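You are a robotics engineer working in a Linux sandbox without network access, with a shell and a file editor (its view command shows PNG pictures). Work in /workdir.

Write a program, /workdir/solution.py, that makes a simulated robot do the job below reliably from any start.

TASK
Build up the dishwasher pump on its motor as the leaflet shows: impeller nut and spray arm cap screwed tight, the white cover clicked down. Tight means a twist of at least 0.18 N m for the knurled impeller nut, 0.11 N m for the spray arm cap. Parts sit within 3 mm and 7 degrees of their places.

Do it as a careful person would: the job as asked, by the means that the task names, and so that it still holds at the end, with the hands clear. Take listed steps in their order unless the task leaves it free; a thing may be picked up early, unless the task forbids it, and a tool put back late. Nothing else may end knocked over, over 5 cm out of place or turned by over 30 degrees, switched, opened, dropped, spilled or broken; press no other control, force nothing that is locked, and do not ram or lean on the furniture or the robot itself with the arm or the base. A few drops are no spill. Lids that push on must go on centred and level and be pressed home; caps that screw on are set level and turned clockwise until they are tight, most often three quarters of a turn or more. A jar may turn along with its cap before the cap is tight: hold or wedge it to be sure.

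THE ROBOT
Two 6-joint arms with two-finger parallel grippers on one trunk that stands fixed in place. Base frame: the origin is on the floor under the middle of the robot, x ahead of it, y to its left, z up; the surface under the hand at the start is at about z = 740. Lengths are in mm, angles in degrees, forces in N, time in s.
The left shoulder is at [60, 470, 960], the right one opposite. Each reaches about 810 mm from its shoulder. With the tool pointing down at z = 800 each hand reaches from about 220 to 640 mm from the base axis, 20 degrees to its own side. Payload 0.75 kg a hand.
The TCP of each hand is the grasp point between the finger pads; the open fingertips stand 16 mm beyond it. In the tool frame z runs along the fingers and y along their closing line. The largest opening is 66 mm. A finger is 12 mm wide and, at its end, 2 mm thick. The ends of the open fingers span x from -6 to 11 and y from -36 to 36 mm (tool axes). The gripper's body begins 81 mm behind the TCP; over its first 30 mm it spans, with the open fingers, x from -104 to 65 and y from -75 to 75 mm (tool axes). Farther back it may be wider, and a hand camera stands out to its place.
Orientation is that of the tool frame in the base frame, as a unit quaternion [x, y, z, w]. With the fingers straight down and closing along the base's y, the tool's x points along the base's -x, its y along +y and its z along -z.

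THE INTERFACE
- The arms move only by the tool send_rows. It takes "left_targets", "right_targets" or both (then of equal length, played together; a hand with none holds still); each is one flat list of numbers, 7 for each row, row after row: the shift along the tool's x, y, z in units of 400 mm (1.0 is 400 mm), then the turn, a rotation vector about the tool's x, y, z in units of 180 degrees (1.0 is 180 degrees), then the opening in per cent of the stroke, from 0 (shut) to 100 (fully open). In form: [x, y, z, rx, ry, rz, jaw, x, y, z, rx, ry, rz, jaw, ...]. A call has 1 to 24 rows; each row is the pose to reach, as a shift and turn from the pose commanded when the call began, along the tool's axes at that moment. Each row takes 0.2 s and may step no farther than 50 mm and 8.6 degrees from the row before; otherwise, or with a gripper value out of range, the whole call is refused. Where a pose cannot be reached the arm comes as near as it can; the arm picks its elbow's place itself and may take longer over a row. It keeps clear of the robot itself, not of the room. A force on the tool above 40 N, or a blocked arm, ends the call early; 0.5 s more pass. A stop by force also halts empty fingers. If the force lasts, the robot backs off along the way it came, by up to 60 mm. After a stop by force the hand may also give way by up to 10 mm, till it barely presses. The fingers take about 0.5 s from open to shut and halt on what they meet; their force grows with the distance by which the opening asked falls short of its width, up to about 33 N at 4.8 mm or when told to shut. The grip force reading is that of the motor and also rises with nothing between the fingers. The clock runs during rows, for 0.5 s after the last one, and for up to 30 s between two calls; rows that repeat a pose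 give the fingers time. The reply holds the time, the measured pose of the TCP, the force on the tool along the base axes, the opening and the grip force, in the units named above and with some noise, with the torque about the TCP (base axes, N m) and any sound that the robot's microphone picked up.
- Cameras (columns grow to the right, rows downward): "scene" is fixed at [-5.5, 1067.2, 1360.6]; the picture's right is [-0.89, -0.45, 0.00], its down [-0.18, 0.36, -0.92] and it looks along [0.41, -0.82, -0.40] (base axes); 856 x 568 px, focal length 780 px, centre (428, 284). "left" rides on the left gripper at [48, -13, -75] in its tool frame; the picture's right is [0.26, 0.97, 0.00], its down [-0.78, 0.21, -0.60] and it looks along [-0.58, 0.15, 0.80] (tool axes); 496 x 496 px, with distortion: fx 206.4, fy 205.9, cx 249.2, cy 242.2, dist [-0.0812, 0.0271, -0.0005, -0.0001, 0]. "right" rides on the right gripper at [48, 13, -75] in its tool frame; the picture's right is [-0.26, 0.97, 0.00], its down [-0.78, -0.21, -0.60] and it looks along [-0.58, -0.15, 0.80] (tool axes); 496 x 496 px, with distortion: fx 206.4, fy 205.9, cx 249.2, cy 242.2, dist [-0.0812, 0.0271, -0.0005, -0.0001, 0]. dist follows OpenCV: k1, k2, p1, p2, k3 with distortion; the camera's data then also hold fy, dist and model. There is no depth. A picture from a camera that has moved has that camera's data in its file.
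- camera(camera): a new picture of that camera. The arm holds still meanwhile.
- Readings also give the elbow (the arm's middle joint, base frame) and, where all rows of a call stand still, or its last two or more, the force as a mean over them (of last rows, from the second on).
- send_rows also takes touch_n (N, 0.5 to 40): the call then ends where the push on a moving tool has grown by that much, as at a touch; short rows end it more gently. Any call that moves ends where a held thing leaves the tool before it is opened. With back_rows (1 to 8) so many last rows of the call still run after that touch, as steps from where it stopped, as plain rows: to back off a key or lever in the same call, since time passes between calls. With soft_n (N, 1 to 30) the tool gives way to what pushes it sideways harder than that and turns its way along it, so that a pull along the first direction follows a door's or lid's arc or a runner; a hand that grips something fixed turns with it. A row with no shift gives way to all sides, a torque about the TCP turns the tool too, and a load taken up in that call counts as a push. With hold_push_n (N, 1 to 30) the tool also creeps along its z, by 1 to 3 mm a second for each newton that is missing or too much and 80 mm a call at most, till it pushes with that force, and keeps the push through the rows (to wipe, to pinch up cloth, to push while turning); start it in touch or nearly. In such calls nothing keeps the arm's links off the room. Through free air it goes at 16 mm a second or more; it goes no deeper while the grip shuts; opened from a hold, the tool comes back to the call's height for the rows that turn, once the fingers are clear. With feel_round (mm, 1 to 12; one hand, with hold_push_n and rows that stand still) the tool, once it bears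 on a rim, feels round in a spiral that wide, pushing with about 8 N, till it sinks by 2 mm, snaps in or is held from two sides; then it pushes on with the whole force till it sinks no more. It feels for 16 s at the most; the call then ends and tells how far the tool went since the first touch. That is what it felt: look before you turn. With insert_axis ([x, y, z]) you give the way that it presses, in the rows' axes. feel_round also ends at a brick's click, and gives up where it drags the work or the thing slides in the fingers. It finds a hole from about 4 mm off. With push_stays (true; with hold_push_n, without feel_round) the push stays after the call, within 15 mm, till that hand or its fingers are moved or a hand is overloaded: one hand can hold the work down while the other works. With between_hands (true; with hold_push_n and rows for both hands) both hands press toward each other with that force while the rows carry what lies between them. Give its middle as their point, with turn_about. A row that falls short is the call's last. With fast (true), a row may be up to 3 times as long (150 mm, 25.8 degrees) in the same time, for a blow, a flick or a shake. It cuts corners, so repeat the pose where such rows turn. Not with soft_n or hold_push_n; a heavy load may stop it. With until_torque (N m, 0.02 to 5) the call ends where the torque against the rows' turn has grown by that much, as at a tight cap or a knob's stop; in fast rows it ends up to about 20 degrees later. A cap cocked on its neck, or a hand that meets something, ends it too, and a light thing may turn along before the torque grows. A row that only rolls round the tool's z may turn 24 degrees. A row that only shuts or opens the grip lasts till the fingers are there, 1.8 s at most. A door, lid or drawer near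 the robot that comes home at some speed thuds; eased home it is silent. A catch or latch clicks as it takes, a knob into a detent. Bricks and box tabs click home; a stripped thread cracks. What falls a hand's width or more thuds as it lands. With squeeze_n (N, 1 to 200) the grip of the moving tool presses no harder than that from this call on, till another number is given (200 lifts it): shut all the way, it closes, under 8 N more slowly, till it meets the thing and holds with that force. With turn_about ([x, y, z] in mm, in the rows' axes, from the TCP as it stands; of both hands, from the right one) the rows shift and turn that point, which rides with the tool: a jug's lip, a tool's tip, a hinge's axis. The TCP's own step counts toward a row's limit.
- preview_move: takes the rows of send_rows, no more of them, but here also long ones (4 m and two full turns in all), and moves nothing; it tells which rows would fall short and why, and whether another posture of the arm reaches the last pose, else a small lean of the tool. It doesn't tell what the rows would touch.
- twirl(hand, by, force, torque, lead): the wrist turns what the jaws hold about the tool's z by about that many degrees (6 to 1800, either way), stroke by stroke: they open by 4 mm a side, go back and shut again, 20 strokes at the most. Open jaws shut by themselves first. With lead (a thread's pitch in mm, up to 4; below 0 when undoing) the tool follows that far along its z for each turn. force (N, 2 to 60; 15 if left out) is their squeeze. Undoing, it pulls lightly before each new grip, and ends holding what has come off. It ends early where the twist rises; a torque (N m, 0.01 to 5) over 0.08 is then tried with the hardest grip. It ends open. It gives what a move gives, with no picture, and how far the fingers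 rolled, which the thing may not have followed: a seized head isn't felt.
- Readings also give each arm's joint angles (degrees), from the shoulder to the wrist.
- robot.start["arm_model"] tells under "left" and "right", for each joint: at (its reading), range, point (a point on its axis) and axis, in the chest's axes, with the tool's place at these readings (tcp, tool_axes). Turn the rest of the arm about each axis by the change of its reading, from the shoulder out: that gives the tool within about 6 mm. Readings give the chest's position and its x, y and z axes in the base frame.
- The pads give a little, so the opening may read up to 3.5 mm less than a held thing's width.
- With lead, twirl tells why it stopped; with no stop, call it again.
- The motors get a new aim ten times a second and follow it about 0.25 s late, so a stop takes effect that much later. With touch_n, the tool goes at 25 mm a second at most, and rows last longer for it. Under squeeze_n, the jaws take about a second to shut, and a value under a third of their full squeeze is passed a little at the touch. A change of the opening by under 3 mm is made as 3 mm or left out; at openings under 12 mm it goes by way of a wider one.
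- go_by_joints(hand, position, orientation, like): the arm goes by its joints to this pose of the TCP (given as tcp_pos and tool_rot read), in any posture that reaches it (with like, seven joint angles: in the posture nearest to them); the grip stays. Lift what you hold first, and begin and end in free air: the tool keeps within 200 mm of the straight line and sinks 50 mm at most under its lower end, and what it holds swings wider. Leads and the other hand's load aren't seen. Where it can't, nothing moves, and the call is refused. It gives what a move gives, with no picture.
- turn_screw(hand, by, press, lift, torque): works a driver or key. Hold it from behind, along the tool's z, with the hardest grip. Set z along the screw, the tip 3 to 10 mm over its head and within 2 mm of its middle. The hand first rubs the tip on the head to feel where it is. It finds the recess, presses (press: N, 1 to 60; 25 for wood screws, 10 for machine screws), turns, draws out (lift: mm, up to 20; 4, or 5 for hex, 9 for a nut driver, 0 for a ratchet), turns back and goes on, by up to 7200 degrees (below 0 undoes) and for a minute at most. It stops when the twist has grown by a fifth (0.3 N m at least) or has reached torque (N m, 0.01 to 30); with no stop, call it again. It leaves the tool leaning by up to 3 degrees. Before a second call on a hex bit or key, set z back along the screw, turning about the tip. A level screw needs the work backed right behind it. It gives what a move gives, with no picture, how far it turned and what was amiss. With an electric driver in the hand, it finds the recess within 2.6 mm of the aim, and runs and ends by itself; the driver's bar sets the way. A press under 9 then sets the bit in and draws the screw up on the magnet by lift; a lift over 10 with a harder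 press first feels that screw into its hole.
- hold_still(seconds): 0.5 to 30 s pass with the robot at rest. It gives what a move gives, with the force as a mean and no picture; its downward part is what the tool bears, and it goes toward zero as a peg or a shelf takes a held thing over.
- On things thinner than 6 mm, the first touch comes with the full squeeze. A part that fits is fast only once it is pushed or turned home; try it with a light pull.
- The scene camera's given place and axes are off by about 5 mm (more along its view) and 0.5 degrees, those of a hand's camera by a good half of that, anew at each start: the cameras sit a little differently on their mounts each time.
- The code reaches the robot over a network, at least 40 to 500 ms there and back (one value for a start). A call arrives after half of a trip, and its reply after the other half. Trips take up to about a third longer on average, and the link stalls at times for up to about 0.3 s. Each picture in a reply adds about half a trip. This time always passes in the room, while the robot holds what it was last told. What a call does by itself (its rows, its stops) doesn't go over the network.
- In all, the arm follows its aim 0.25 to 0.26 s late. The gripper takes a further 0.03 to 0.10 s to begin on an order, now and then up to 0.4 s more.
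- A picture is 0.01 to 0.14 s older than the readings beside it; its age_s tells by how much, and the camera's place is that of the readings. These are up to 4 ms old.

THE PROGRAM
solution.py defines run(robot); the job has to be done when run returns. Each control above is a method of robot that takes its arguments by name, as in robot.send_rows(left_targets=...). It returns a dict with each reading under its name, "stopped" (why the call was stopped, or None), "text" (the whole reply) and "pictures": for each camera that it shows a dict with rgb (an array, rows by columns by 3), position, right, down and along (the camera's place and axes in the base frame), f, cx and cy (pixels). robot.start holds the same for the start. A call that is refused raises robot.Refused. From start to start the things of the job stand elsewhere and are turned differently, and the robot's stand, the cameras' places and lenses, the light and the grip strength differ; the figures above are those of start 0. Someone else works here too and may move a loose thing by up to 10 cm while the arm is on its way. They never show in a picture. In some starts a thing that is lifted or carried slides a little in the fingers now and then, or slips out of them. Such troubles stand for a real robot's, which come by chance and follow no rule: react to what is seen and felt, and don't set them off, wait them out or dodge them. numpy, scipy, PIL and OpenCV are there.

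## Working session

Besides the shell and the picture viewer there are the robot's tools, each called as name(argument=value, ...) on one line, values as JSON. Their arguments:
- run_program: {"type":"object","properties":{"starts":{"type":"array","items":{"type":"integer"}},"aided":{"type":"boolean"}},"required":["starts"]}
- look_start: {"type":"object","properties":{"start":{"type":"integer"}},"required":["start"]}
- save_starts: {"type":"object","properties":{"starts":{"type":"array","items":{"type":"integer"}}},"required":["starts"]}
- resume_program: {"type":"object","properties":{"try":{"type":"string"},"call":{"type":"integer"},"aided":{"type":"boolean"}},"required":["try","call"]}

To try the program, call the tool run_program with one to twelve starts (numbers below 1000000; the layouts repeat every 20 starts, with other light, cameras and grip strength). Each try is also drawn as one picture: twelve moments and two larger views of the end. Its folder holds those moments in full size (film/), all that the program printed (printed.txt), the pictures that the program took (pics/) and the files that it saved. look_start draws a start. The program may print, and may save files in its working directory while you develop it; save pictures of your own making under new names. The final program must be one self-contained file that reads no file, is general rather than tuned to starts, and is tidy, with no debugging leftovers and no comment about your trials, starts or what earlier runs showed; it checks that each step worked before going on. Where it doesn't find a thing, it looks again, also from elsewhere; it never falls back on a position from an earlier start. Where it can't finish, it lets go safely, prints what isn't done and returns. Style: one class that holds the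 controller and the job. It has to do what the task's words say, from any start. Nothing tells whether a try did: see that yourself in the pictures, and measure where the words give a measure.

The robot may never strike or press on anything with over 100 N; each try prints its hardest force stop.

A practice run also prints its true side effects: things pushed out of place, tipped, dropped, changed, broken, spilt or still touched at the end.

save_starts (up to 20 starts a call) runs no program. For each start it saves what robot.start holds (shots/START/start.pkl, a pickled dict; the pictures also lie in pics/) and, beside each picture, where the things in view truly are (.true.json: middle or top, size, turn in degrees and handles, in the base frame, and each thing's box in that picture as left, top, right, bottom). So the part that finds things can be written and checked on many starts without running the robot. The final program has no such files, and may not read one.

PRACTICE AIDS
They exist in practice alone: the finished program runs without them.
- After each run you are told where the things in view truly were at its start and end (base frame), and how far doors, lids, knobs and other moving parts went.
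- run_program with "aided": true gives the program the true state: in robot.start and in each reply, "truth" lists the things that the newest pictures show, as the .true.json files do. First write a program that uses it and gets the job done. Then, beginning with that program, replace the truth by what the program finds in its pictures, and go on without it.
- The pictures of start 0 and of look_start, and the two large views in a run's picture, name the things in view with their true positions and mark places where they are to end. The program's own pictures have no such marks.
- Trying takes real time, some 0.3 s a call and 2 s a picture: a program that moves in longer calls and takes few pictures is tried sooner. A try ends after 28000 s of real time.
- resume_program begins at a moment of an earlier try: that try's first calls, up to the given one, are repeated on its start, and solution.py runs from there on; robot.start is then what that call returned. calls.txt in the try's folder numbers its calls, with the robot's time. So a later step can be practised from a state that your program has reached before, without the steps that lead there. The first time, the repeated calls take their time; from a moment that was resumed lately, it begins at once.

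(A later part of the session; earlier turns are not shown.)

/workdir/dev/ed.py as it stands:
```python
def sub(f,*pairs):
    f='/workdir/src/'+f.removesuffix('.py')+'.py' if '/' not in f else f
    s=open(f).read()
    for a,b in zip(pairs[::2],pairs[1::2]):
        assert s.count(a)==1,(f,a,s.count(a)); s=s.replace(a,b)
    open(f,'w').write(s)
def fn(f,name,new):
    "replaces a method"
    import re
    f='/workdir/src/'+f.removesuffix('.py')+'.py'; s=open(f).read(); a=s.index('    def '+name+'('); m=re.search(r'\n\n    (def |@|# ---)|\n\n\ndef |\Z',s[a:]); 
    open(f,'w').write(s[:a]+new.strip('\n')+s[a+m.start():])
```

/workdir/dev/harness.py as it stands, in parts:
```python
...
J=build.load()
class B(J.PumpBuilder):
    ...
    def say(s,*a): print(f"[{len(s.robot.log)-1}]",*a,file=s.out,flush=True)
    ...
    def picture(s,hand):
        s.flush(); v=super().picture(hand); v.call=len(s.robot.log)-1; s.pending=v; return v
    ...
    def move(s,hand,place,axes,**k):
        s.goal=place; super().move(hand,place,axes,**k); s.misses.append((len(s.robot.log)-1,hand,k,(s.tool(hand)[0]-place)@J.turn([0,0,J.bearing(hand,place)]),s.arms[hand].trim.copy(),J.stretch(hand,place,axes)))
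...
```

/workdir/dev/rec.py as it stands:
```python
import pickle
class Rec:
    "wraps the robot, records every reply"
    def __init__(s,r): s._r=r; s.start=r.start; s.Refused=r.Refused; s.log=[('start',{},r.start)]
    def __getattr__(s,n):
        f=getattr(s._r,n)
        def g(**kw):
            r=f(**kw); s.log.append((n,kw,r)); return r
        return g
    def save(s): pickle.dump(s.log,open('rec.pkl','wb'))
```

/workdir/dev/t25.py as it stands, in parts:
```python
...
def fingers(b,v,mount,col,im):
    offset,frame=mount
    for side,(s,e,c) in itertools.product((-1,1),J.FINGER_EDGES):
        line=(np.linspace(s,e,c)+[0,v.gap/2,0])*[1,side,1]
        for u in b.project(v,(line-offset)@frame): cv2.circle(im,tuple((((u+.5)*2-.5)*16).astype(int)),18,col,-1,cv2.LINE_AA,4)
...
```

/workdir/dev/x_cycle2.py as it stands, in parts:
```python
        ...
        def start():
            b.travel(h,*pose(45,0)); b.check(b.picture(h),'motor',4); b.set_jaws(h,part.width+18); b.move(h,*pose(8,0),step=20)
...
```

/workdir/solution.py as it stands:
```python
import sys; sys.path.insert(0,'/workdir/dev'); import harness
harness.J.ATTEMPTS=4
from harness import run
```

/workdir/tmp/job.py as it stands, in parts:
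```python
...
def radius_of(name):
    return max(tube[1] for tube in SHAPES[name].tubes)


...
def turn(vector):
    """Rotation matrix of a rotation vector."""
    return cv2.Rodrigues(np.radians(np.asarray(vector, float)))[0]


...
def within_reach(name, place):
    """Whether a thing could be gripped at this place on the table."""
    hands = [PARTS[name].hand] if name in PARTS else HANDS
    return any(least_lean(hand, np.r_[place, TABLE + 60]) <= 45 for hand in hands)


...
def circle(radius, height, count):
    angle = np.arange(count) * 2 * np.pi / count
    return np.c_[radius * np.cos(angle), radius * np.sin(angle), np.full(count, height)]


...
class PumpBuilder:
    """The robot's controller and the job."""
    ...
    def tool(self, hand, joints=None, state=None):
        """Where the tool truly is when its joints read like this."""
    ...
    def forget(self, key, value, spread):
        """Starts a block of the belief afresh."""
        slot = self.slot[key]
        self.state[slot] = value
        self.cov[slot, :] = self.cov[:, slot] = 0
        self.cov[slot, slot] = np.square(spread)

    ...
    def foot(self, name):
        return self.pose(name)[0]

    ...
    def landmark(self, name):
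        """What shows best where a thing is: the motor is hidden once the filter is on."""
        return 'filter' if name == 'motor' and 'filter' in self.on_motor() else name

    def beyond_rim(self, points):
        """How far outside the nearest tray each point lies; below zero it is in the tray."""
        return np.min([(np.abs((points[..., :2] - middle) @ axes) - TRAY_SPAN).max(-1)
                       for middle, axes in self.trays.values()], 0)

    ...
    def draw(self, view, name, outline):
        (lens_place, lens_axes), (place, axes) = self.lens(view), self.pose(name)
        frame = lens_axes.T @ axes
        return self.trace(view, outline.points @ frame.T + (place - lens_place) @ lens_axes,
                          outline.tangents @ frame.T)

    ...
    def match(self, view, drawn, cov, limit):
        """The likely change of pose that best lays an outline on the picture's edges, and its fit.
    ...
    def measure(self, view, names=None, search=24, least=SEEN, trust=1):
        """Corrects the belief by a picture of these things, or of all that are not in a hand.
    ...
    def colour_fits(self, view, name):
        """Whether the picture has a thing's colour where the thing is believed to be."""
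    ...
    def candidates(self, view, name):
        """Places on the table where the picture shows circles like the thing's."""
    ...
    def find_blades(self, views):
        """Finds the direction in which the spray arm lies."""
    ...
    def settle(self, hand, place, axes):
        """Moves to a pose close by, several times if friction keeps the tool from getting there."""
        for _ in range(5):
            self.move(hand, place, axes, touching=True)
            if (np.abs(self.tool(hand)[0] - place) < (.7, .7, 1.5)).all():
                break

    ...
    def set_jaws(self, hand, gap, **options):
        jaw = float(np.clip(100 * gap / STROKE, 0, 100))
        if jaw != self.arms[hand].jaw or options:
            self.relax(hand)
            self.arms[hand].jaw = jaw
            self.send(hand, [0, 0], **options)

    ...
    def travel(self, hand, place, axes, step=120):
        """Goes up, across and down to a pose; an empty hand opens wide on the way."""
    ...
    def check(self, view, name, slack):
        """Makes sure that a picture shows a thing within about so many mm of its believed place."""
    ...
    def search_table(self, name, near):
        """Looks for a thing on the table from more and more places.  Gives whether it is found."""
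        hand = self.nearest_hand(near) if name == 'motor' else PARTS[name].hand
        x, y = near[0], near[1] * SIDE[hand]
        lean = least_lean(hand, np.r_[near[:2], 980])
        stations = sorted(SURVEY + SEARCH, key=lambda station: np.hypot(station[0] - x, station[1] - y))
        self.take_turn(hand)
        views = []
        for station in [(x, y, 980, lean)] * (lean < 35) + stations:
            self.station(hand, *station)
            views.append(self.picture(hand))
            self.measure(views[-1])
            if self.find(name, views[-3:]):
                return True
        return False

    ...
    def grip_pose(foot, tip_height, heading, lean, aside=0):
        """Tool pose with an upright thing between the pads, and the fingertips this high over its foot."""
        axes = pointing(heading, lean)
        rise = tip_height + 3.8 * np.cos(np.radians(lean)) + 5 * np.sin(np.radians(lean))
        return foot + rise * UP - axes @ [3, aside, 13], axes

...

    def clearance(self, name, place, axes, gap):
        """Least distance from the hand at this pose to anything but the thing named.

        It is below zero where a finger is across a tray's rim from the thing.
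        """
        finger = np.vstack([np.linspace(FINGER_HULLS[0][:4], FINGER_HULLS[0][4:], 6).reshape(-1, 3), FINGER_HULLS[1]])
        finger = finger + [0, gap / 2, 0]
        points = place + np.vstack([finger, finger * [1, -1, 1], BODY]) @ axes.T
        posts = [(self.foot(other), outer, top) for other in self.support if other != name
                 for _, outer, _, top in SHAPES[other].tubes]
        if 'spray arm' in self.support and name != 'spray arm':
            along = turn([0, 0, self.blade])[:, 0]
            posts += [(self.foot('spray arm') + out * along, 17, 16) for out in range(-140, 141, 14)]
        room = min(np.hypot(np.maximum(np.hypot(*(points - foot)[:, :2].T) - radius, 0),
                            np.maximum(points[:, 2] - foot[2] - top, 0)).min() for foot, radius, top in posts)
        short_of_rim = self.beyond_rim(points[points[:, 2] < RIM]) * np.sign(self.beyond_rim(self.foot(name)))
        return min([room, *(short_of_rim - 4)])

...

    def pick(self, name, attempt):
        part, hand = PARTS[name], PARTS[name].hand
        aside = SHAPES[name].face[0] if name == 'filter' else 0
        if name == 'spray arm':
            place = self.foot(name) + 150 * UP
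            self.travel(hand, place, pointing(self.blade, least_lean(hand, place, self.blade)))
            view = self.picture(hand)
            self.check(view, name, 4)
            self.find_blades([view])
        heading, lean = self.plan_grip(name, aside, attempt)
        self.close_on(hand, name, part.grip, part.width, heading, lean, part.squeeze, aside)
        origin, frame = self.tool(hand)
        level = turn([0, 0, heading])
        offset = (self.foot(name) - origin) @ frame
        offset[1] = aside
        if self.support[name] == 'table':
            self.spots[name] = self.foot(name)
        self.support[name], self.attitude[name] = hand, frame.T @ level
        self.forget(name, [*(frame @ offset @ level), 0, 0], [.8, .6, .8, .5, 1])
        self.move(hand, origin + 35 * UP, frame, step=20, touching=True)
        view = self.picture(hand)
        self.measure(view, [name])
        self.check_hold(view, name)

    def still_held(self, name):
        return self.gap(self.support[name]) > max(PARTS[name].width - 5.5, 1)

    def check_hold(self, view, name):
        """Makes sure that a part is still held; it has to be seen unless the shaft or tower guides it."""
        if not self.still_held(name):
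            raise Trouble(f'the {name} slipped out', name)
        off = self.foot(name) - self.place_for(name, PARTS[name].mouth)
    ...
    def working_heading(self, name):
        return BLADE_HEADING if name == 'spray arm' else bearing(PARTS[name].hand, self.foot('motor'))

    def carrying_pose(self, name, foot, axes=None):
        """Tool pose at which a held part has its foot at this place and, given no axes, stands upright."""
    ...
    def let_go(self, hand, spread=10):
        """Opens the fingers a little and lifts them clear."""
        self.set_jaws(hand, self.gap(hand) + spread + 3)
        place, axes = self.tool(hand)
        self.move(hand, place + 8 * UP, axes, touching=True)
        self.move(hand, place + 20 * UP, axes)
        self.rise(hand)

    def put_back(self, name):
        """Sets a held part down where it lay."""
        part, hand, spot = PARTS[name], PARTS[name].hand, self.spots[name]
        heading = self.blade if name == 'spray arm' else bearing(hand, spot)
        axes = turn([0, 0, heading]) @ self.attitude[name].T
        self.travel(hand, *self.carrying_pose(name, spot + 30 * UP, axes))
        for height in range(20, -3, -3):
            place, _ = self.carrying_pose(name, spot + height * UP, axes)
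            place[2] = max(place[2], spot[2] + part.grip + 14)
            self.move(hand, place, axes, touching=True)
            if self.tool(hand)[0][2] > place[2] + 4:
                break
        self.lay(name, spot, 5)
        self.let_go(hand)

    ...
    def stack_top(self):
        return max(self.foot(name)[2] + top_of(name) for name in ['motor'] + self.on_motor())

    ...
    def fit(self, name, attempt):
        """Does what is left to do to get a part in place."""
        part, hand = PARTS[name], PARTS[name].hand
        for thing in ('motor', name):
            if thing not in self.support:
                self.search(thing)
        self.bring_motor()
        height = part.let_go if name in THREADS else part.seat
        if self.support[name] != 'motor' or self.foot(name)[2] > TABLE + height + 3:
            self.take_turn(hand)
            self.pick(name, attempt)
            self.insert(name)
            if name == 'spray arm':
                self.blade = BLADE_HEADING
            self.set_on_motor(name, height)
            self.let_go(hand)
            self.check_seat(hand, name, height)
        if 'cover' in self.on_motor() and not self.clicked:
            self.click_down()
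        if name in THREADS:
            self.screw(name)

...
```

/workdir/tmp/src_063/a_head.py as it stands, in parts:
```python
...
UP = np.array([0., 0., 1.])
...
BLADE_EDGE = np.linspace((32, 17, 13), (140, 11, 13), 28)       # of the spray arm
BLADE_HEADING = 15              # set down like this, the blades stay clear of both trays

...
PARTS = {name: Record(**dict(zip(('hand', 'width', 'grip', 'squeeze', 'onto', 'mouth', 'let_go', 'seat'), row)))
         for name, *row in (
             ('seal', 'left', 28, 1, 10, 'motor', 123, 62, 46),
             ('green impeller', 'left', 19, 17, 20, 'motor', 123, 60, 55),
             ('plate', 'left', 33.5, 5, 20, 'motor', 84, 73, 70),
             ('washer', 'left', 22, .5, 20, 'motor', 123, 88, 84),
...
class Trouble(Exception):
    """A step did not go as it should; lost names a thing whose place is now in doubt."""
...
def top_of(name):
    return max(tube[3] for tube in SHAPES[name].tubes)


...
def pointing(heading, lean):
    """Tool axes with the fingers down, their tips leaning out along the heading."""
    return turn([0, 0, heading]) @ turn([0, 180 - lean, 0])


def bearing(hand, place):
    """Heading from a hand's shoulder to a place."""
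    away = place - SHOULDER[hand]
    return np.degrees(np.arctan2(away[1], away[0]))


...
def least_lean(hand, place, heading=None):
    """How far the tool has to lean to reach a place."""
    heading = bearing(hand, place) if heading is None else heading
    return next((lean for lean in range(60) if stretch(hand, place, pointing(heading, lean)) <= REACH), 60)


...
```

```bash
cd /workdir/dev && export OMP_NUM_THREADS=1; python3 - <<'E'
from ed import *
fn('c_vision','find','''
    def fit_leaning(self, view, name):
        """Measures a part that may lean on a rim or on another part.  Gives its fit."""
        (x, y, _), state, cov, results = self.foot(name), self.state, self.cov, []
        for tilt in circle(12, 0, 6)[:, :2]:
            self.state, self.cov = state.copy(), cov.copy()
            self.forget(name, [x, y, TRAY + .15 * radius_of(name), *tilt], [4, 4, 3, 5, 5])
            results.append((self.measure(view, [name], search=8, least=.2).get(name, 0), self.state, self.cov))
        fit, self.state, self.cov = max(results, key=lambda result: result[0])
        return fit

    def score(self, view, name, place, leaning):
        """How clearly a picture shows a thing at this place on the table; it counts above zero."""
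        kept, mark, fit = (self.state.copy(), self.cov.copy(), dict(self.support)), self.landmark(name), 0
        self.lay(name, place, 40)
        outline = self.outline(view, mark)
        share = outline.share * (1 if mark == name else 2)      # the stack hides half of its landmark
        if len(outline.points) >= 12 and share > .5 and self.colour_fits(view, mark):
            if leaning:
                fit = self.fit_leaning(view, name) - .1         # with more freedom, more things fit
            else:
                fit = self.match(view, self.draw(view, mark, outline), np.diag([1, 1, 1, 0, 0, 0]), 2)[1]
        self.state, self.cov, self.support = kept
        return (fit - SEEN) * share

    def find(self, name, views, leaning=False):
        """Searches the pictures for a thing that stands free of the known ones.

        It is measured only loosely, since one thing alone would mislead the arm's calibration.
        """
        taken = [(self.foot(other)[:2], .8 * (radius_of(other) + radius_of(name)))
                 for other in self.support if other != name and self.support[other] == 'table']
        sightings = [Record(view=view, place=place, score=self.score(view, name, place, leaning))
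                     for view in views for place in self.candidates(view, name)
                     if within_reach(name, place) and all(np.linalg.norm(place - at) > least for at, least in taken)]
        sightings = [sighting for sighting in sightings if sighting.score > 0]
        for sighting in sightings:
            near = [s for s in sightings if np.linalg.norm(s.place - sighting.place) < 30]
            sighting.backing = 2 * sighting.score + sum(
                max([s.score for s in near if s.view is view], default=0) for view in views)
        best = max(sightings, key=lambda sighting: sighting.backing, default=None)
        if best is None or best.score < .2:
            return False
        self.lay(name, best.place, 40)
        if leaning:
            self.fit_leaning(best.view, name)
        else:
            self.measure(best.view, [self.landmark(name)], search=3, trust=.07)
        for view in views:
            if view is not best.view:
                self.measure(view, [self.landmark(name)], search=45, least=SEEN + .15, trust=.07)
        if name == 'spray arm':
            self.find_blades(views)
        return True
''')
sub('d_motion','''            if self.find(name, views[-3:]):
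''','''            if self.find(name, views[-3:]) or name in PARTS and self.find(name, views[-1:], leaning=True):
''')
fn('e_job','clearance','''
    def clearance(self, name, foot, heading, lean):
        """Least distance from the hand to other things on its way down to grip a part that stands here.

        It is below zero where they would meet, or where a finger is across a tray's rim from the part.
        """
        finger = np.vstack([np.linspace(FINGER_HULLS[0][:4], FINGER_HULLS[0][4:], 6).reshape(-1, 3), FINGER_HULLS[1]])
        finger = finger + [0, PARTS[name].width / 2 + 10, 0]
        place, axes = self.grip_pose(foot, PARTS[name].grip, heading, lean, ASIDE.get(name, 0))
        points = place + np.vstack([finger, finger * [1, -1, 1], BODY]) @ axes.T
        posts = [(self.foot(other), outer, top) for other in self.support if other != name
                 for _, outer, _, top in SHAPES[other].tubes]
        if 'spray arm' in self.support and name != 'spray arm':
            along = turn([0, 0, self.blade])[:, 0]
            posts += [(self.foot('spray arm') + out * along, 17, 16) for out in range(-140, 141, 14)]
        gaps = np.array([(np.hypot(*(points - base)[:, :2].T) - radius, points[:, 2] - base[2] - top)
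                         for base, radius, top in posts])
        room = np.linalg.norm(np.maximum(gaps, 0), axis=1) + np.minimum(gaps.max(1), 0)
        short_of_rim = self.beyond_rim(points[points[:, 2] < RIM]) * np.sign(self.beyond_rim(foot))
        return min([room.min(), *(short_of_rim - 4)])
''')
E
grep -n "clearance\|aside" ../src/*.py dev/*.py 2>/dev/null | cut -c1-170
```

```text
../src/a_head.py:250:    out, aside, _ = np.abs(points + share[:, None] * (eye - points)).T
../src/a_head.py:251:    return (share > 0) & (share < 1) & (out > 16) & (out < 150) & (aside < 22 - out / 18)
../src/c_vision.py:138:        aside = np.hypot(*eye[:2])
../src/c_vision.py:140:            count = int(.4 * (top - bottom) * view.matrix[0, 0] * aside / np.sum((eye - top * UP) ** 2))
../src/c_vision.py:141:            if aside > 1.2 * radius and count:
../src/c_vision.py:142:                angle = np.arctan2(eye[1], eye[0]) + side * np.arccos(radius / aside)
../src/e_job.py:4:    def grip_pose(foot, tip_height, heading, lean, aside=0):
../src/e_job.py:8:        return foot + rise * UP - axes @ [3, aside, 13], axes
../src/e_job.py:10:    def close_on(self, hand, name, tip_height, width, heading, lean, squeeze, aside=0):
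../src/e_job.py:13:            return self.grip_pose(self.foot(name), tip_height + above, heading, lean, aside)
../src/e_job.py:27:    def clearance(self, name, foot, heading, lean):
../src/e_job.py:47:    def plan_grip(self, name, aside, attempt):
../src/e_job.py:57:            room = min(self.clearance(name, *self.grip_pose(foot, part.grip + above, heading, lean(heading), aside),
../src/e_job.py:67:        aside = SHAPES[name].face[0] if name == 'filter' else 0
../src/e_job.py:74:        heading, lean = self.plan_grip(name, aside, attempt)
../src/e_job.py:75:        self.close_on(hand, name, part.grip, part.width, heading, lean, part.squeeze, aside)
../src/e_job.py:79:        offset[1] = aside
```

```bash
cd /workdir/dev && export OMP_NUM_THREADS=1; python3 - <<'E'
from ed import *
sub('a_head','''BLADE_HEADING = 15 ''','''ASIDE = {'filter': 63.3}        # how far from its axis a part is gripped, if not across it
SLANT = 40                      # lean at which the fingers get at a part that lies by the motor
BLADE_HEADING = 15 ''')
fn('e_job','close_on','''
    def close_on(self, hand, name, tip_height, width, heading, lean, squeeze):
        """Comes down over a thing, keeping an eye on it, and shuts the fingers."""
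        def pose(above):
            foot, axes = self.pose(name)
            foot = foot + (axes[:, 2] - UP) * tip_height
            return self.grip_pose(foot, tip_height + above, heading, lean, ASIDE.get(name, 0))

        clear = top_of(name) - tip_height
        self.travel(hand, *pose(clear + 45))
        self.check(self.picture(hand), name, 4)
        self.set_jaws(hand, width + 20)
        self.move(hand, *pose(clear + 8), step=25)
        self.check(self.picture(hand), name, 1)
        self.move(hand, *pose(5), step=12)
        self.settle(hand, *pose(0))
        self.set_jaws(hand, 0, squeeze_n=squeeze)
        if not max(width - 5, 1.2) < self.gap(hand) < width + 1.5:
            raise Trouble(f'the fingers did not close on the {name}', name)
''')
fn('e_job','plan_grip','''
    def roomy_heading(self, name, foot, wished, lean):
        """A heading near the one wished at which the hand has room around a part that stands here."""
        def merit(heading):
            return min(self.clearance(name, foot, heading, lean), 10) - abs(heading - wished) / 30

        return self.blade if name == 'spray arm' else max(wished + np.arange(-60, 61, 6), key=merit)

    def plan_grip(self, name, attempt):
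        """Heading and lean for taking a part: clear of the others, and within reach at the motor too."""
        part, hand, foot = PARTS[name], PARTS[name].hand, self.foot(name)
        over_motor = np.r_[self.foot('motor')[:2], self.stack_top() + part.grip + 28]
        lean_there = max(8, least_lean(hand, over_motor, self.working_heading(name)))

        def lean(heading):
            return max(lean_there, least_lean(hand, foot + (part.grip + 50) * UP, heading))

        def merit(heading):
            room = self.clearance(name, foot, heading, lean(heading))
            return min(room, 10) - abs(heading - wished) / 30 - (lean(heading) - lean_there) / 5

        wished = bearing(hand, foot) + (0, 0, 45, -45, 90, -90)[attempt % 6]
        heading = self.blade if name == 'spray arm' else max(bearing(hand, foot) + np.arange(-90, 91, 6), key=merit)
        return heading, lean(heading)
''')
fn('e_job','pick','''
    def pick(self, name, attempt):
        """Takes up a part.  Gives whether it lay well enough for the grip to be fit to work with."""
        part, hand = PARTS[name], PARTS[name].hand
        if name == 'spray arm':
            place = self.foot(name) + 150 * UP
            self.travel(hand, place, pointing(self.blade, least_lean(hand, place, self.blade)))
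            view = self.picture(hand)
            self.check(view, name, 4)
            self.find_blades([view])
        heading, lean = self.plan_grip(name, attempt)
        foot, loose = self.foot(name), self.support[name] == 'table'
        x, y, _ = self.foot('motor') - foot
        cramped = loose and np.hypot(x, y) < 115 and self.clearance(name, foot, heading, lean) < 1
        if cramped:
            heading, lean = self.roomy_heading(name, foot, np.degrees(np.arctan2(y, x)), SLANT), SLANT
        self.close_on(hand, name, part.grip, part.width, heading, lean, part.squeeze)
        (origin, frame), level = self.tool(hand), turn([0, 0, heading])
        offset, tilt = (self.foot(name) - origin) @ frame, self.state[self.slot[name]][3:]
        offset[1] = ASIDE.get(name, 0)
        fair = name not in self.spots or not (loose and (cramped or np.hypot(*tilt) > 7))
        if loose and fair:
            self.spots[name] = self.foot(name)
        self.support[name], self.attitude[name] = hand, frame.T @ level
        self.forget(name, [*(frame @ offset @ level), 0, tilt @ level[:2, 1]], [.8, .6, .8, .5, 1])
        self.move(hand, origin + 35 * UP - 35 * cramped * level[:, 0], frame, step=20, touching=True)
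        view = self.picture(hand)
        self.measure(view, [name])
        self.check_hold(view, name)
        return fair
''')
sub('e_job','''        heading = self.blade if name == 'spray arm' else bearing(hand, spot)
        axes = turn([0, 0, heading]) @ self.attitude[name].T
''','''        lean = np.degrees(np.arccos(-self.attitude[name][2, 2]))
        axes = turn([0, 0, self.roomy_heading(name, spot, bearing(hand, spot), lean)]) @ self.attitude[name].T
''','''            self.pick(name, attempt)
''','''            if not self.pick(name, attempt):
                raise Trouble(f'the {name} lay awkwardly and has to be taken anew')
''')
E
sed -n '/^ASIDE/,/^BLADE_HEADING/p' ../src/a_head.py; grep -n "close_on" harness.py | cut -c1-160
```

```text
ASIDE = {'filter': 63.3}        # how far from its axis a part is gripped, if not across it
SLANT = 40                      # lean at which the fingers get at a part that lies by the motor
BLADE_HEADING = 15              # set down like this, the blades stay clear of both trays
59:        elif name=='close_on': s.say(name,a[0],'head %.0f lean %.0f'%(a[4],a[5]))
63:        if name=='search' or name=='close_on' and s.cur!='cover': s.cur=a[name=='close_on']
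76:for n in 'survey search close_on pick let_go best_stand bring_motor insert lower check_seat press_cover click_down centre_cover screw roll put_back recover f
```

```bash
cd /workdir/dev && export OMP_NUM_THREADS=1; python3 - <<'E'
from ed import *
sub('e_job','''        fair = name not in self.spots or not (loose and (cramped or np.hypot(*tilt) > 7))
        if loose and fair:
            self.spots[name] = self.foot(name)
''','''        awkward = cramped or loose and np.hypot(*tilt) > 7
        if loose and not awkward or name not in self.spots:
            self.spots[name] = self.foot(name)
''','''        return fair
''','''        if awkward and np.linalg.norm(foot - self.spots[name]) > 15:
            raise Trouble(f'the {name} lay awkwardly; it is put back and taken anew')
''','''        """Takes up a part.  Gives whether it lay well enough for the grip to be fit to work with."""
''','''        """Takes up a part; one that lies close by the motor is drawn out at a slant."""
''','''            if not self.pick(name, attempt):
                raise Trouble(f'the {name} lay awkwardly and has to be taken anew')
''','''            self.pick(name, attempt)
''')
E
cat > awk.py <<'E'
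"practice only: lays every part on a rim or by the motor once, to try the recovery"
import numpy as np, harness
from harness import B,J
from drops import D
class A(D):
    chance=0; laid=()
    def insert(s,name):
        if name in s.laid or name in SKIP: return super().insert(name)
        s.laid=(*s.laid,name); hand=J.PARTS[name].hand; r=J.radius_of(name); m=s.foot('motor'); rng=s.rng
        if r<31 and rng.random()<.5:
            a=np.radians(J.SIDE[hand]*rng.uniform(40,130)); goal=m+(72+r+rng.uniform(0,8))*np.array([np.cos(a),np.sin(a),0]); goal[2]=s.stack_top()-40-J.PARTS[name].grip; kind='motor'
            goal[2]=max(goal[2],s.stack_top()-J.PARTS[name].grip-20)
        else:
            mid,ax=s.trays[hand]; P=np.c_[np.full(400,m[0]+rng.uniform(100,170)),np.linspace(m[1],mid[1],400),np.zeros(400)]
            goal=P[np.argmin(np.abs(s.beyond_rim(P)-r*rng.uniform(.2,.7)*rng.choice([-1,1])))]; goal[2]=J.RIM+8; kind='rim'
        axes=J.turn([0,0,J.bearing(hand,goal)])@s.attitude[name].T
        s.travel(hand,*s.carrying_pose(name,goal,axes)); s.set_jaws(hand,s.gap(hand)+6); s.say('DROP',name,kind,goal-m)
        s.lay(name,goal,50); s.let_go(hand); raise J.Trouble('dropped',name)
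def run(robot):
    harness.B=A; A.rng=np.random.default_rng(int(robot.start['left_tcp_pos'][0]*10)+SEED); harness.run(robot,A.run)
SEED=0; SKIP=('spray arm','filter','cover')
E
cat > stub_awk.py <<'E'
import sys; sys.path.insert(0,'/workdir/dev'); import harness
harness.J.ATTEMPTS=5; harness.J.PumpBuilder.start_afresh=lambda s:None
from awk import run
E
cp stub_awk.py ../solution.py; cd ..; python3 -c "import solution"; cat dev/t32.py | head -30
```

```text
"how well the survey calibrates the arms: height and tilt of the tool at working poses, against the true fit"
from t28 import *
import multiprocessing as mp
TF=pickle.load(open('/workdir/tmp/truefit.pkl','rb'))
def one(a):
    run,kind=a
    L=pickle.load(open(f'/workdir/tmp/sv_{run}.pkl','rb')); f=spoil(kind,np.random.default_rng(0))
    for c,k,r in L:
        for p in (r.get('pictures') or {}).values(): p['rgb']=f(p['rgb'])
    pics=[(L[i-1][2],r) for i,(c,k,r) in enumerate(L) if c=='camera']; V=[]
    class B(J.PumpBuilder):
        def station(s,*a): pass
        def picture(s,h): s.reply,r=pics.pop(0); V.append(s.view_of(h,r['pictures'][h])); return V[-1]
        def find_tray(s,v): return np.array([450,0]),np.eye(2)*.01
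    b=B(types.SimpleNamespace(start=L[0][2])); b.survey(); out=[]
    for h in J.HANDS:
        E=[];Z=[]
        for p in ([450,250*J.SIDE[h],770],[380,0,860]):
            p=np.array(p,float); q=b.solve(b.chain,h,p,J.pointing(J.bearing(h,p),10),[v for v in V if v.hand==h][0].joints)
            def g(st):
                st=st.copy(); st[b.slot[h][11:]]=0; P,R=b.tool(h,q,st); return np.r_[P[2],np.degrees((R@b.chain(h,q)[1].T)[2,:2])]
            e=g(b.state)-g(TF[run]); Jm=np.array([(g(b.state+.01*np.eye(len(b.state))[i])-g(b.state))*100 for i in b.slot[h]]).T
            sd=np.sqrt(np.diag(Jm@b.cov[np.ix_(b.slot[h],b.slot[h])]@Jm.T)); E.append(e); Z.append(sd)
        keep=b.state.copy(),b.cov.copy(); fs=[]
        for v in V:
            if v.hand==h: fs+=[x for n,x in b.measure(v,[n for n in b.support if n=='motor' or J.PARTS[n].hand==h]).items()]
        b.state,b.cov=keep
        out.append((run,h,np.array(E),np.array(Z),sum(x<.28 for x in fs),[n for n in J.SHAPES if n not in b.support and (n=='motor' or J.PARTS[n].hand==h)]))
    return out
def batch(kind='none',verbose=True):
```

run_program(starts=[124,133,134,135,137,138], aided=true)

```text
start 124: the program ran to its end; ended at 1314 s after 1043 calls; force stops 0; side effects: none; picture: runs/066_start124/film.png
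truly, at the start (base frame, mm): dishwasher pump motor middle [585.0, 112.0, 801.0], turned -6.0 degrees; shaft seal middle [416.0, 272.0, 748.0], turned -90.0 degrees; green drain impeller middle [427.0, 352.0, 758.0], turned -90.0 degrees; pump plate middle [455.0, 493.0, 750.0], turned 69.0 degrees; brass washer middle [486.0, 272.0, 748.0], turned -90.0 degrees; blue wash impeller middle [571.0, 301.0, 754.0], turned -90.0 degrees; mesh filter middle [629.0, 460.0, 766.0], turned 161.0 degrees; red bearing ring middle [493.0, -86.0, 748.0], turned -88.0 degrees; red bearing ring middle [495.0, -161.0, 748.0], turned -88.0 degrees; spray arm middle [528.0, -270.0, 753.0], turned 2.0 degrees; knurled impeller nut middle [651.0, 301.0, 750.0], turned -90.0 degrees; pump cover middle [604.0, -123.0, 795.0], turned -88.0 degrees; spray arm cap middle [414.0, -128.0, 757.0], turned -88.0 degrees; spray arm tray middle [526.0, -185.0, 746.0], turned -88.0 degrees; wide pump tray middle [532.0, 386.0, 746.0], turned -90.0 degrees
truly, at the end (base frame, mm): dishwasher pump motor middle [394.0, 50.0, 801.0], turned 47.0 degrees; mesh filter middle [394.0, 50.0, 809.0], turned 110.0 degrees; red bearing ring middle [493.0, -86.0, 748.0], turned -88.0 degrees; red bearing ring middle [344.0, -40.0, 751.0], turned -70.0 degrees; spray arm middle [528.0, -270.0, 753.0], turned 2.0 degrees; knurled impeller nut middle [394.0, 50.0, 858.0], turned -109.0 degrees; pump cover middle [394.0, 50.0, 865.0], turned -61.0 degrees; spray arm cap middle [414.0, -128.0, 757.0], turned -88.0 degrees; wide pump tray middle [532.0, 386.0, 746.0], turned -90.0 degrees; ginger tin middle [485.0, -635.0, 778.0], turned -95.0 degrees; nutmeg tin middle [565.0, -635.0, 778.0], turned -84.0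 degrees; spray arm tray middle [526.0, -185.0, 746.0], turned -88.0 degrees
123 seal: dropped
132 seal: the seal is not where it was
215 green impeller: dropped
304 plate: dropped
388 washer: dropped
416 washer: the washer lay awkwardly; it is put back and taken anew
524 blue impeller: dropped
600 nut: dropped
626 nut: the nut lay awkwardly; it is put back and taken anew
974 lower ring: dropped
986 lower ring: the lower ring is not where it was
1001 lower ring: the lower ring is not where it was
1014 lower ring: the lower ring is not where it was
1032 lower ring: the lower ring is not where it was
Giving up: the lower ring could not be fitted
Not done: lower ring, spray arm, upper ring, cap
calls 1044 clock 1313.9 cpu 53

start 133: the program ran to its end; ended at 1132 s after 1155 calls; force stops 0; side effects: none; picture: runs/066_start133/film.png
truly, at the start (base frame, mm): dishwasher pump motor middle [527.0, -56.0, 801.0], turned -124.0 degrees; shaft seal middle [419.0, 127.0, 748.0], turned -91.0 degrees; green drain impeller middle [431.0, 206.0, 758.0], turned -91.0 degrees; pump plate middle [438.0, 341.0, 750.0], turned -102.0 degrees; brass washer middle [489.0, 125.0, 748.0], turned -91.0 degrees; blue wash impeller middle [575.0, 153.0, 754.0], turned -91.0 degrees; mesh filter middle [608.0, 302.0, 766.0], turned -91.0 degrees; red bearing ring middle [495.0, -227.0, 748.0], turned -90.0 degrees; red bearing ring middle [448.0, -342.0, 748.0], turned -168.0 degrees; spray arm middle [525.0, -412.0, 753.0], turned 0.0 degrees; knurled impeller nut middle [655.0, 151.0, 750.0], turned -91.0 degrees; pump cover middle [605.0, -267.0, 795.0], turned -90.0 degrees; spray arm cap middle [415.0, -267.0, 757.0], turned -90.0 degrees; wide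 pump tray middle [537.0, 239.0, 746.0], turned -91.0 degrees
truly, at the end (base frame, mm): dishwasher pump motor middle [398.0, -50.0, 801.0], turned -134.0 degrees; pump plate middle [398.0, -50.0, 816.0], turned 175.0 degrees; blue wash impeller middle [398.0, -50.0, 842.0], turned -111.0 degrees; mesh filter middle [398.0, -50.0, 809.0], turned -127.0 degrees; red bearing ring middle [495.0, -227.0, 748.0], turned -90.0 degrees; red bearing ring middle [450.0, -341.0, 748.0], turned -172.0 degrees; spray arm middle [525.0, -412.0, 753.0], turned 0.0 degrees; knurled impeller nut middle [398.0, -50.0, 858.0], turned -84.0 degrees; pump cover middle [398.0, -50.0, 865.0], turned -59.0 degrees; spray arm cap middle [415.0, -267.0, 757.0], turned -90.0 degrees; spray arm tray middle [525.0, -327.0, 746.0], turned -90.0 degrees; wide pump tray middle [538.0, 236.0, 746.0], turned -91.0 degrees
42 seal: the motor is not where it was
119 seal: dropped
203 green impeller: dropped
290 plate: dropped
312 plate: the plate lay awkwardly; it is put back and taken anew
416 washer: dropped
440 washer: the washer cannot be brought there as it sits in the fingers
485 washer: the washer cannot be brought there as it sits in the fingers
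580 blue impeller: dropped
657 nut: dropped
677 nut: a move was refused: it found no way there; nothing moved
690 nut: a move was refused: it found no way there; nothing moved
1038 lower ring: dropped
1054 lower ring: the lower ring is not where it was
1073 lower ring: the lower ring is not where it was
1092 lower ring: the lower ring is not where it was
1123 lower ring: the lower ring lay awkwardly; it is put back and taken anew
Giving up: the lower ring could not be fitted
Not done: lower ring, spray arm, upper ring, cap
calls 1154 clock 1131.5 cpu 55

start 134: the program ran to its end; ended at 1564 s after 1602 calls; force stops 0; side effects: none; picture: runs/066_start134/film.png
truly, at the start (base frame, mm): dishwasher pump motor middle [544.0, 40.0, 801.0], turned 69.0 degrees; shaft seal middle [371.0, 220.0, 748.0], turned -89.0 degrees; green drain impeller middle [380.0, 300.0, 758.0], turned -89.0 degrees; pump plate middle [394.0, 410.0, 750.0], turned -89.0 degrees; brass washer middle [441.0, 221.0, 748.0], turned -89.0 degrees; blue wash impeller middle [526.0, 252.0, 754.0], turned -89.0 degrees; mesh filter middle [550.0, 371.0, 766.0], turned 93.0 degrees; red bearing ring middle [420.0, -149.0, 748.0], turned -88.0 degrees; red bearing ring middle [426.0, -262.0, 748.0], turned 119.0 degrees; spray arm middle [442.0, -361.0, 753.0], turned 169.0 degrees; knurled impeller nut middle [606.0, 253.0, 750.0], turned -89.0 degrees; pump cover middle [531.0, -185.0, 795.0], turned -88.0 degrees; spray arm cap middle [341.0, -191.0, 757.0], turned -88.0 degrees; wide pump tray middle [485.0, 336.0, 746.0], turned -89.0 degrees; spray arm tray middle [453.0, -248.0, 746.0], turned -88.0 degrees
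truly, at the end (base frame, mm): dishwasher pump motor middle [348.0, 19.0, 801.0], turned 67.0 degrees; mesh filter middle [348.0, 18.0, 809.0], turned 50.0 degrees; red bearing ring middle [348.0, 18.0, 902.0], turned -159.0 degrees; red bearing ring middle [348.0, 18.0, 876.0], turned 55.0 degrees; spray arm middle [348.0, 18.0, 889.0], turned -165.0 degrees; pump cover middle [348.0, 19.0, 865.0], turned -60.0 degrees; spray arm cap middle [348.0, 19.0, 920.0], turned -142.0 degrees; wide pump tray middle [492.0, 329.0, 746.0], turned -88.0 degrees; spray arm tray middle [453.0, -254.0, 746.0], turned -87.0 degrees; ginger tin middle [435.0, -685.0, 778.0], turned -95.0 degrees; nutmeg tin middle [515.0, -685.0, 778.0], turned -84.0 degrees
117 seal: dropped
201 green impeller: dropped
290 plate: dropped
375 washer: dropped
406 washer: the washer cannot be brought there as it sits in the fingers
458 washer: the washer cannot be brought there as it sits in the fingers
512 washer: the washer cannot be brought there as it sits in the fingers
618 blue impeller: dropped
641 blue impeller: the blue impeller lay awkwardly; it is put back and taken anew
741 nut: dropped
769 nut: the nut lay awkwardly; it is put back and taken anew
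1132 lower ring: dropped
1161 lower ring: the lower ring lay awkwardly; it is put back and taken anew
1322 upper ring: dropped
1348 upper ring: the upper ring lay awkwardly; it is put back and taken anew
1459 cap: dropped
The pump is built up.
calls 1603 clock 1563.5 cpu 67

start 135: the program ran to its end; ended at 263 s after 230 calls; force stops 0; side effects: none; picture: runs/066_start135/film.png
truly, at the start (base frame, mm): dishwasher pump motor middle [496.0, 43.0, 801.0], turned -87.0 degrees; shaft seal middle [298.0, 192.0, 748.0], turned -91.0 degrees; green drain impeller middle [310.0, 288.0, 758.0], turned 21.0 degrees; pump plate middle [334.0, 408.0, 750.0], turned -118.0 degrees; brass washer middle [368.0, 192.0, 748.0], turned -91.0 degrees; blue wash impeller middle [453.0, 221.0, 754.0], turned -91.0 degrees; mesh filter middle [484.0, 371.0, 766.0], turned -91.0 degrees; red bearing ring middle [366.0, -128.0, 748.0], turned -88.0 degrees; red bearing ring middle [327.0, -237.0, 748.0], turned -120.0 degrees; spray arm middle [404.0, -311.0, 753.0], turned 2.0 degrees; knurled impeller nut middle [533.0, 220.0, 750.0], turned -91.0 degrees; pump cover middle [478.0, -163.0, 795.0], turned -88.0 degrees; spray arm cap middle [288.0, -171.0, 757.0], turned -88.0 degrees; wide pump tray middle [414.0, 306.0, 746.0], turned -91.0 degrees; spray arm tray middle [400.0, -226.0, 746.0], turned -88.0 degrees; pump leaflet middle [705.0, 93.0, 873.0], turned -90.0 degrees
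truly, at the end (base frame, mm): dishwasher pump motor middle [345.0, 16.0, 801.0], turned -74.0 degrees; shaft seal middle [508.0, 141.0, 753.0], turned -67.0 degrees; green drain impeller middle [310.0, 288.0, 758.0], turned 21.0 degrees; pump plate middle [334.0, 408.0, 750.0], turned -118.0 degrees; brass washer middle [368.0, 192.0, 748.0], turned -91.0 degrees; blue wash impeller middle [453.0, 221.0, 754.0], turned -91.0 degrees; mesh filter middle [484.0, 371.0, 766.0], turned -91.0 degrees; red bearing ring middle [366.0, -128.0, 748.0], turned -88.0 degrees; red bearing ring middle [327.0, -237.0, 748.0], turned -120.0 degrees; spray arm middle [404.0, -311.0, 753.0], turned 2.0 degrees; knurled impeller nut middle [533.0, 220.0, 750.0], turned -91.0 degrees; pump cover middle [478.0, -163.0, 795.0], turned -88.0 degrees; spray arm cap middle [288.0, -171.0, 757.0], turned -88.0 degrees; wide pump tray middle [414.0, 306.0, 746.0], turned -91.0 degrees; spray arm tray middle [400.0, -226.0, 746.0], turned -88.0 degrees; ginger tin middle [385.0, -685.0, 778.0], turned -95.0 degrees
36 seal: the motor is not where it was
112 seal: dropped
149 seal: the seal is nowhere to be seen
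187 seal: the seal is nowhere to be seen
225 seal: the seal is nowhere to be seen
Giving up: the seal could not be fitted
Not done: seal, green impeller, plate, washer, blue impeller, nut, filter, cover, lower ring, spray arm, upper ring, cap
calls 231 clock 263.3 cpu 53

start 137: the program ran to its end; ended at 912 s after 867 calls; force stops 0; side effects: none; picture: runs/066_start137/film.png
truly, at the start (base frame, mm): dishwasher pump motor middle [473.0, 7.0, 801.0], turned -93.0 degrees; shaft seal middle [317.0, 149.0, 748.0], turned -89.0 degrees; green drain impeller middle [355.0, 219.0, 758.0], turned -44.0 degrees; pump plate middle [367.0, 376.0, 750.0], turned 88.0 degrees; brass washer middle [387.0, 150.0, 748.0], turned -89.0 degrees; blue wash impeller middle [471.0, 182.0, 754.0], turned -89.0 degrees; mesh filter middle [498.0, 333.0, 766.0], turned -89.0 degrees; red bearing ring middle [374.0, -181.0, 748.0], turned -86.0 degrees; red bearing ring middle [399.0, -247.0, 748.0], turned 34.0 degrees; spray arm middle [429.0, -387.0, 753.0], turned 169.0 degrees; knurled impeller nut middle [551.0, 184.0, 750.0], turned -89.0 degrees; pump cover middle [486.0, -214.0, 795.0], turned -86.0 degrees; spray arm cap middle [297.0, -227.0, 757.0], turned -86.0 degrees; wide pump tray middle [429.0, 266.0, 746.0], turned -89.0 degrees; spray arm tray middle [410.0, -279.0, 746.0], turned -86.0 degrees; pump leaflet middle [713.0, -19.0, 873.0], turned -89.0 degrees
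truly, at the end (base frame, mm): dishwasher pump motor middle [345.0, -14.0, 801.0], turned -57.0 degrees; pump plate middle [346.0, -14.0, 816.0], turned 87.0 degrees; blue wash impeller middle [345.0, -14.0, 842.0], turned -144.0 degrees; mesh filter middle [503.0, 327.0, 766.0], turned -88.0 degrees; red bearing ring middle [374.0, -181.0, 748.0], turned -86.0 degrees; red bearing ring middle [399.0, -247.0, 748.0], turned 34.0 degrees; spray arm middle [429.0, -387.0, 753.0], turned 169.0 degrees; knurled impeller nut middle [515.0, 112.0, 755.0], turned -100.0 degrees; pump cover middle [486.0, -214.0, 795.0], turned -86.0 degrees; spray arm cap middle [297.0, -227.0, 757.0], turned -86.0 degrees; spray arm tray middle [410.0, -279.0, 746.0], turned -86.0 degrees; wide pump tray middle [435.0, 260.0, 746.0], turned -88.0 degrees; ginger tin middle [385.0, -735.0, 778.0], turned -95.0 degrees; nutmeg tin middle [465.0, -735.0, 778.0], turned -84.0 degrees; swivel spout middle [650.0, 555.0, 792.0], turned -90.0 degrees; nylon bearing ring middle [555.0, 655.0, 744.0], turned -90.0 degrees
107 seal: dropped
187 green impeller: dropped
207 green impeller: the green impeller lay awkwardly; it is put back and taken anew
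316 plate: dropped
349 plate: stopped (left hand): the held thing left the tool; the commanded pose is now the measured one
436 washer: dropped
461 washer: the washer lay awkwardly; it is put back and taken anew
559 blue impeller: dropped
578 blue impeller: the blue impeller lay awkwardly; it is put back and taken anew
680 nut: dropped
704 nut: the nut cannot be brought there as it sits in the fingers
747 nut: the nut cannot be brought there as it sits in the fingers
793 nut: the nut cannot be brought there as it sits in the fingers
839 nut: the nut cannot be brought there as it sits in the fingers
Giving up: the nut could not be fitted
Not done: nut, filter, cover, lower ring, spray arm, upper ring, cap
calls 868 clock 911.5 cpu 48

start 138: the program ran to its end; ended at 305 s after 294 calls; force stops 0; side effects: none; picture: runs/066_start138/film.png
truly, at the start (base frame, mm): dishwasher pump motor middle [433.0, -90.0, 801.0], turned 77.0 degrees; shaft seal middle [360.0, 57.0, 748.0], turned -90.0 degrees; green drain impeller middle [397.0, 126.0, 758.0], turned -40.0 degrees; pump plate middle [382.0, 268.0, 750.0], turned 141.0 degrees; brass washer middle [430.0, 57.0, 748.0], turned -90.0 degrees; blue wash impeller middle [515.0, 87.0, 754.0], turned -90.0 degrees; mesh filter middle [570.0, 260.0, 766.0], turned -73.0 degrees; red bearing ring middle [429.0, -273.0, 748.0], turned -91.0 degrees; red bearing ring middle [419.0, -560.0, 744.0], turned 52.0 degrees; spray arm middle [453.0, -410.0, 753.0], turned -176.0 degrees; knurled impeller nut middle [595.0, 87.0, 750.0], turned -90.0 degrees; pump cover middle [538.0, -314.0, 795.0], turned -91.0 degrees; spray arm cap middle [348.0, -311.0, 757.0], turned -91.0 degrees; spray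 arm tray middle [457.0, -373.0, 746.0], turned -91.0 degrees; wide pump tray middle [475.0, 172.0, 746.0], turned -90.0 degrees
truly, at the end (base frame, mm): dishwasher pump motor middle [336.0, -64.0, 801.0], turned 55.0 degrees; shaft seal middle [505.0, 23.0, 753.0], turned -68.0 degrees; green drain impeller middle [398.0, 125.0, 758.0], turned -40.0 degrees; pump plate middle [382.0, 267.0, 750.0], turned 141.0 degrees; brass washer middle [431.0, 56.0, 748.0], turned -90.0 degrees; blue wash impeller middle [516.0, 86.0, 754.0], turned -90.0 degrees; mesh filter middle [570.0, 259.0, 766.0], turned -73.0 degrees; red bearing ring middle [429.0, -273.0, 748.0], turned -91.0 degrees; red bearing ring middle [419.0, -560.0, 744.0], turned 52.0 degrees; spray arm middle [453.0, -410.0, 753.0], turned -176.0 degrees; knurled impeller nut middle [596.0, 86.0, 750.0], turned -90.0 degrees; pump cover middle [538.0, -314.0, 795.0], turned -91.0 degrees; spray arm cap middle [348.0, -311.0, 757.0], turned -91.0 degrees; spray arm tray middle [457.0, -373.0, 746.0], turned -91.0 degrees; wide pump tray middle [476.0, 171.0, 746.0], turned -90.0 degrees; nylon bearing ring middle [605.0, 555.0, 744.0], turned -90.0 degrees
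112 seal: dropped
134 seal: the seal cannot be brought there as it sits in the fingers
180 seal: the seal cannot be brought there as it sits in the fingers
223 seal: the seal cannot be brought there as it sits in the fingers
266 seal: the seal cannot be brought there as it sits in the fingers
Giving up: the seal could not be fitted
Not done: seal, green impeller, plate, washer, blue impeller, nut, filter, cover, lower ring, spray arm, upper ring, cap
calls 295 clock 304.5 cpu 26
```

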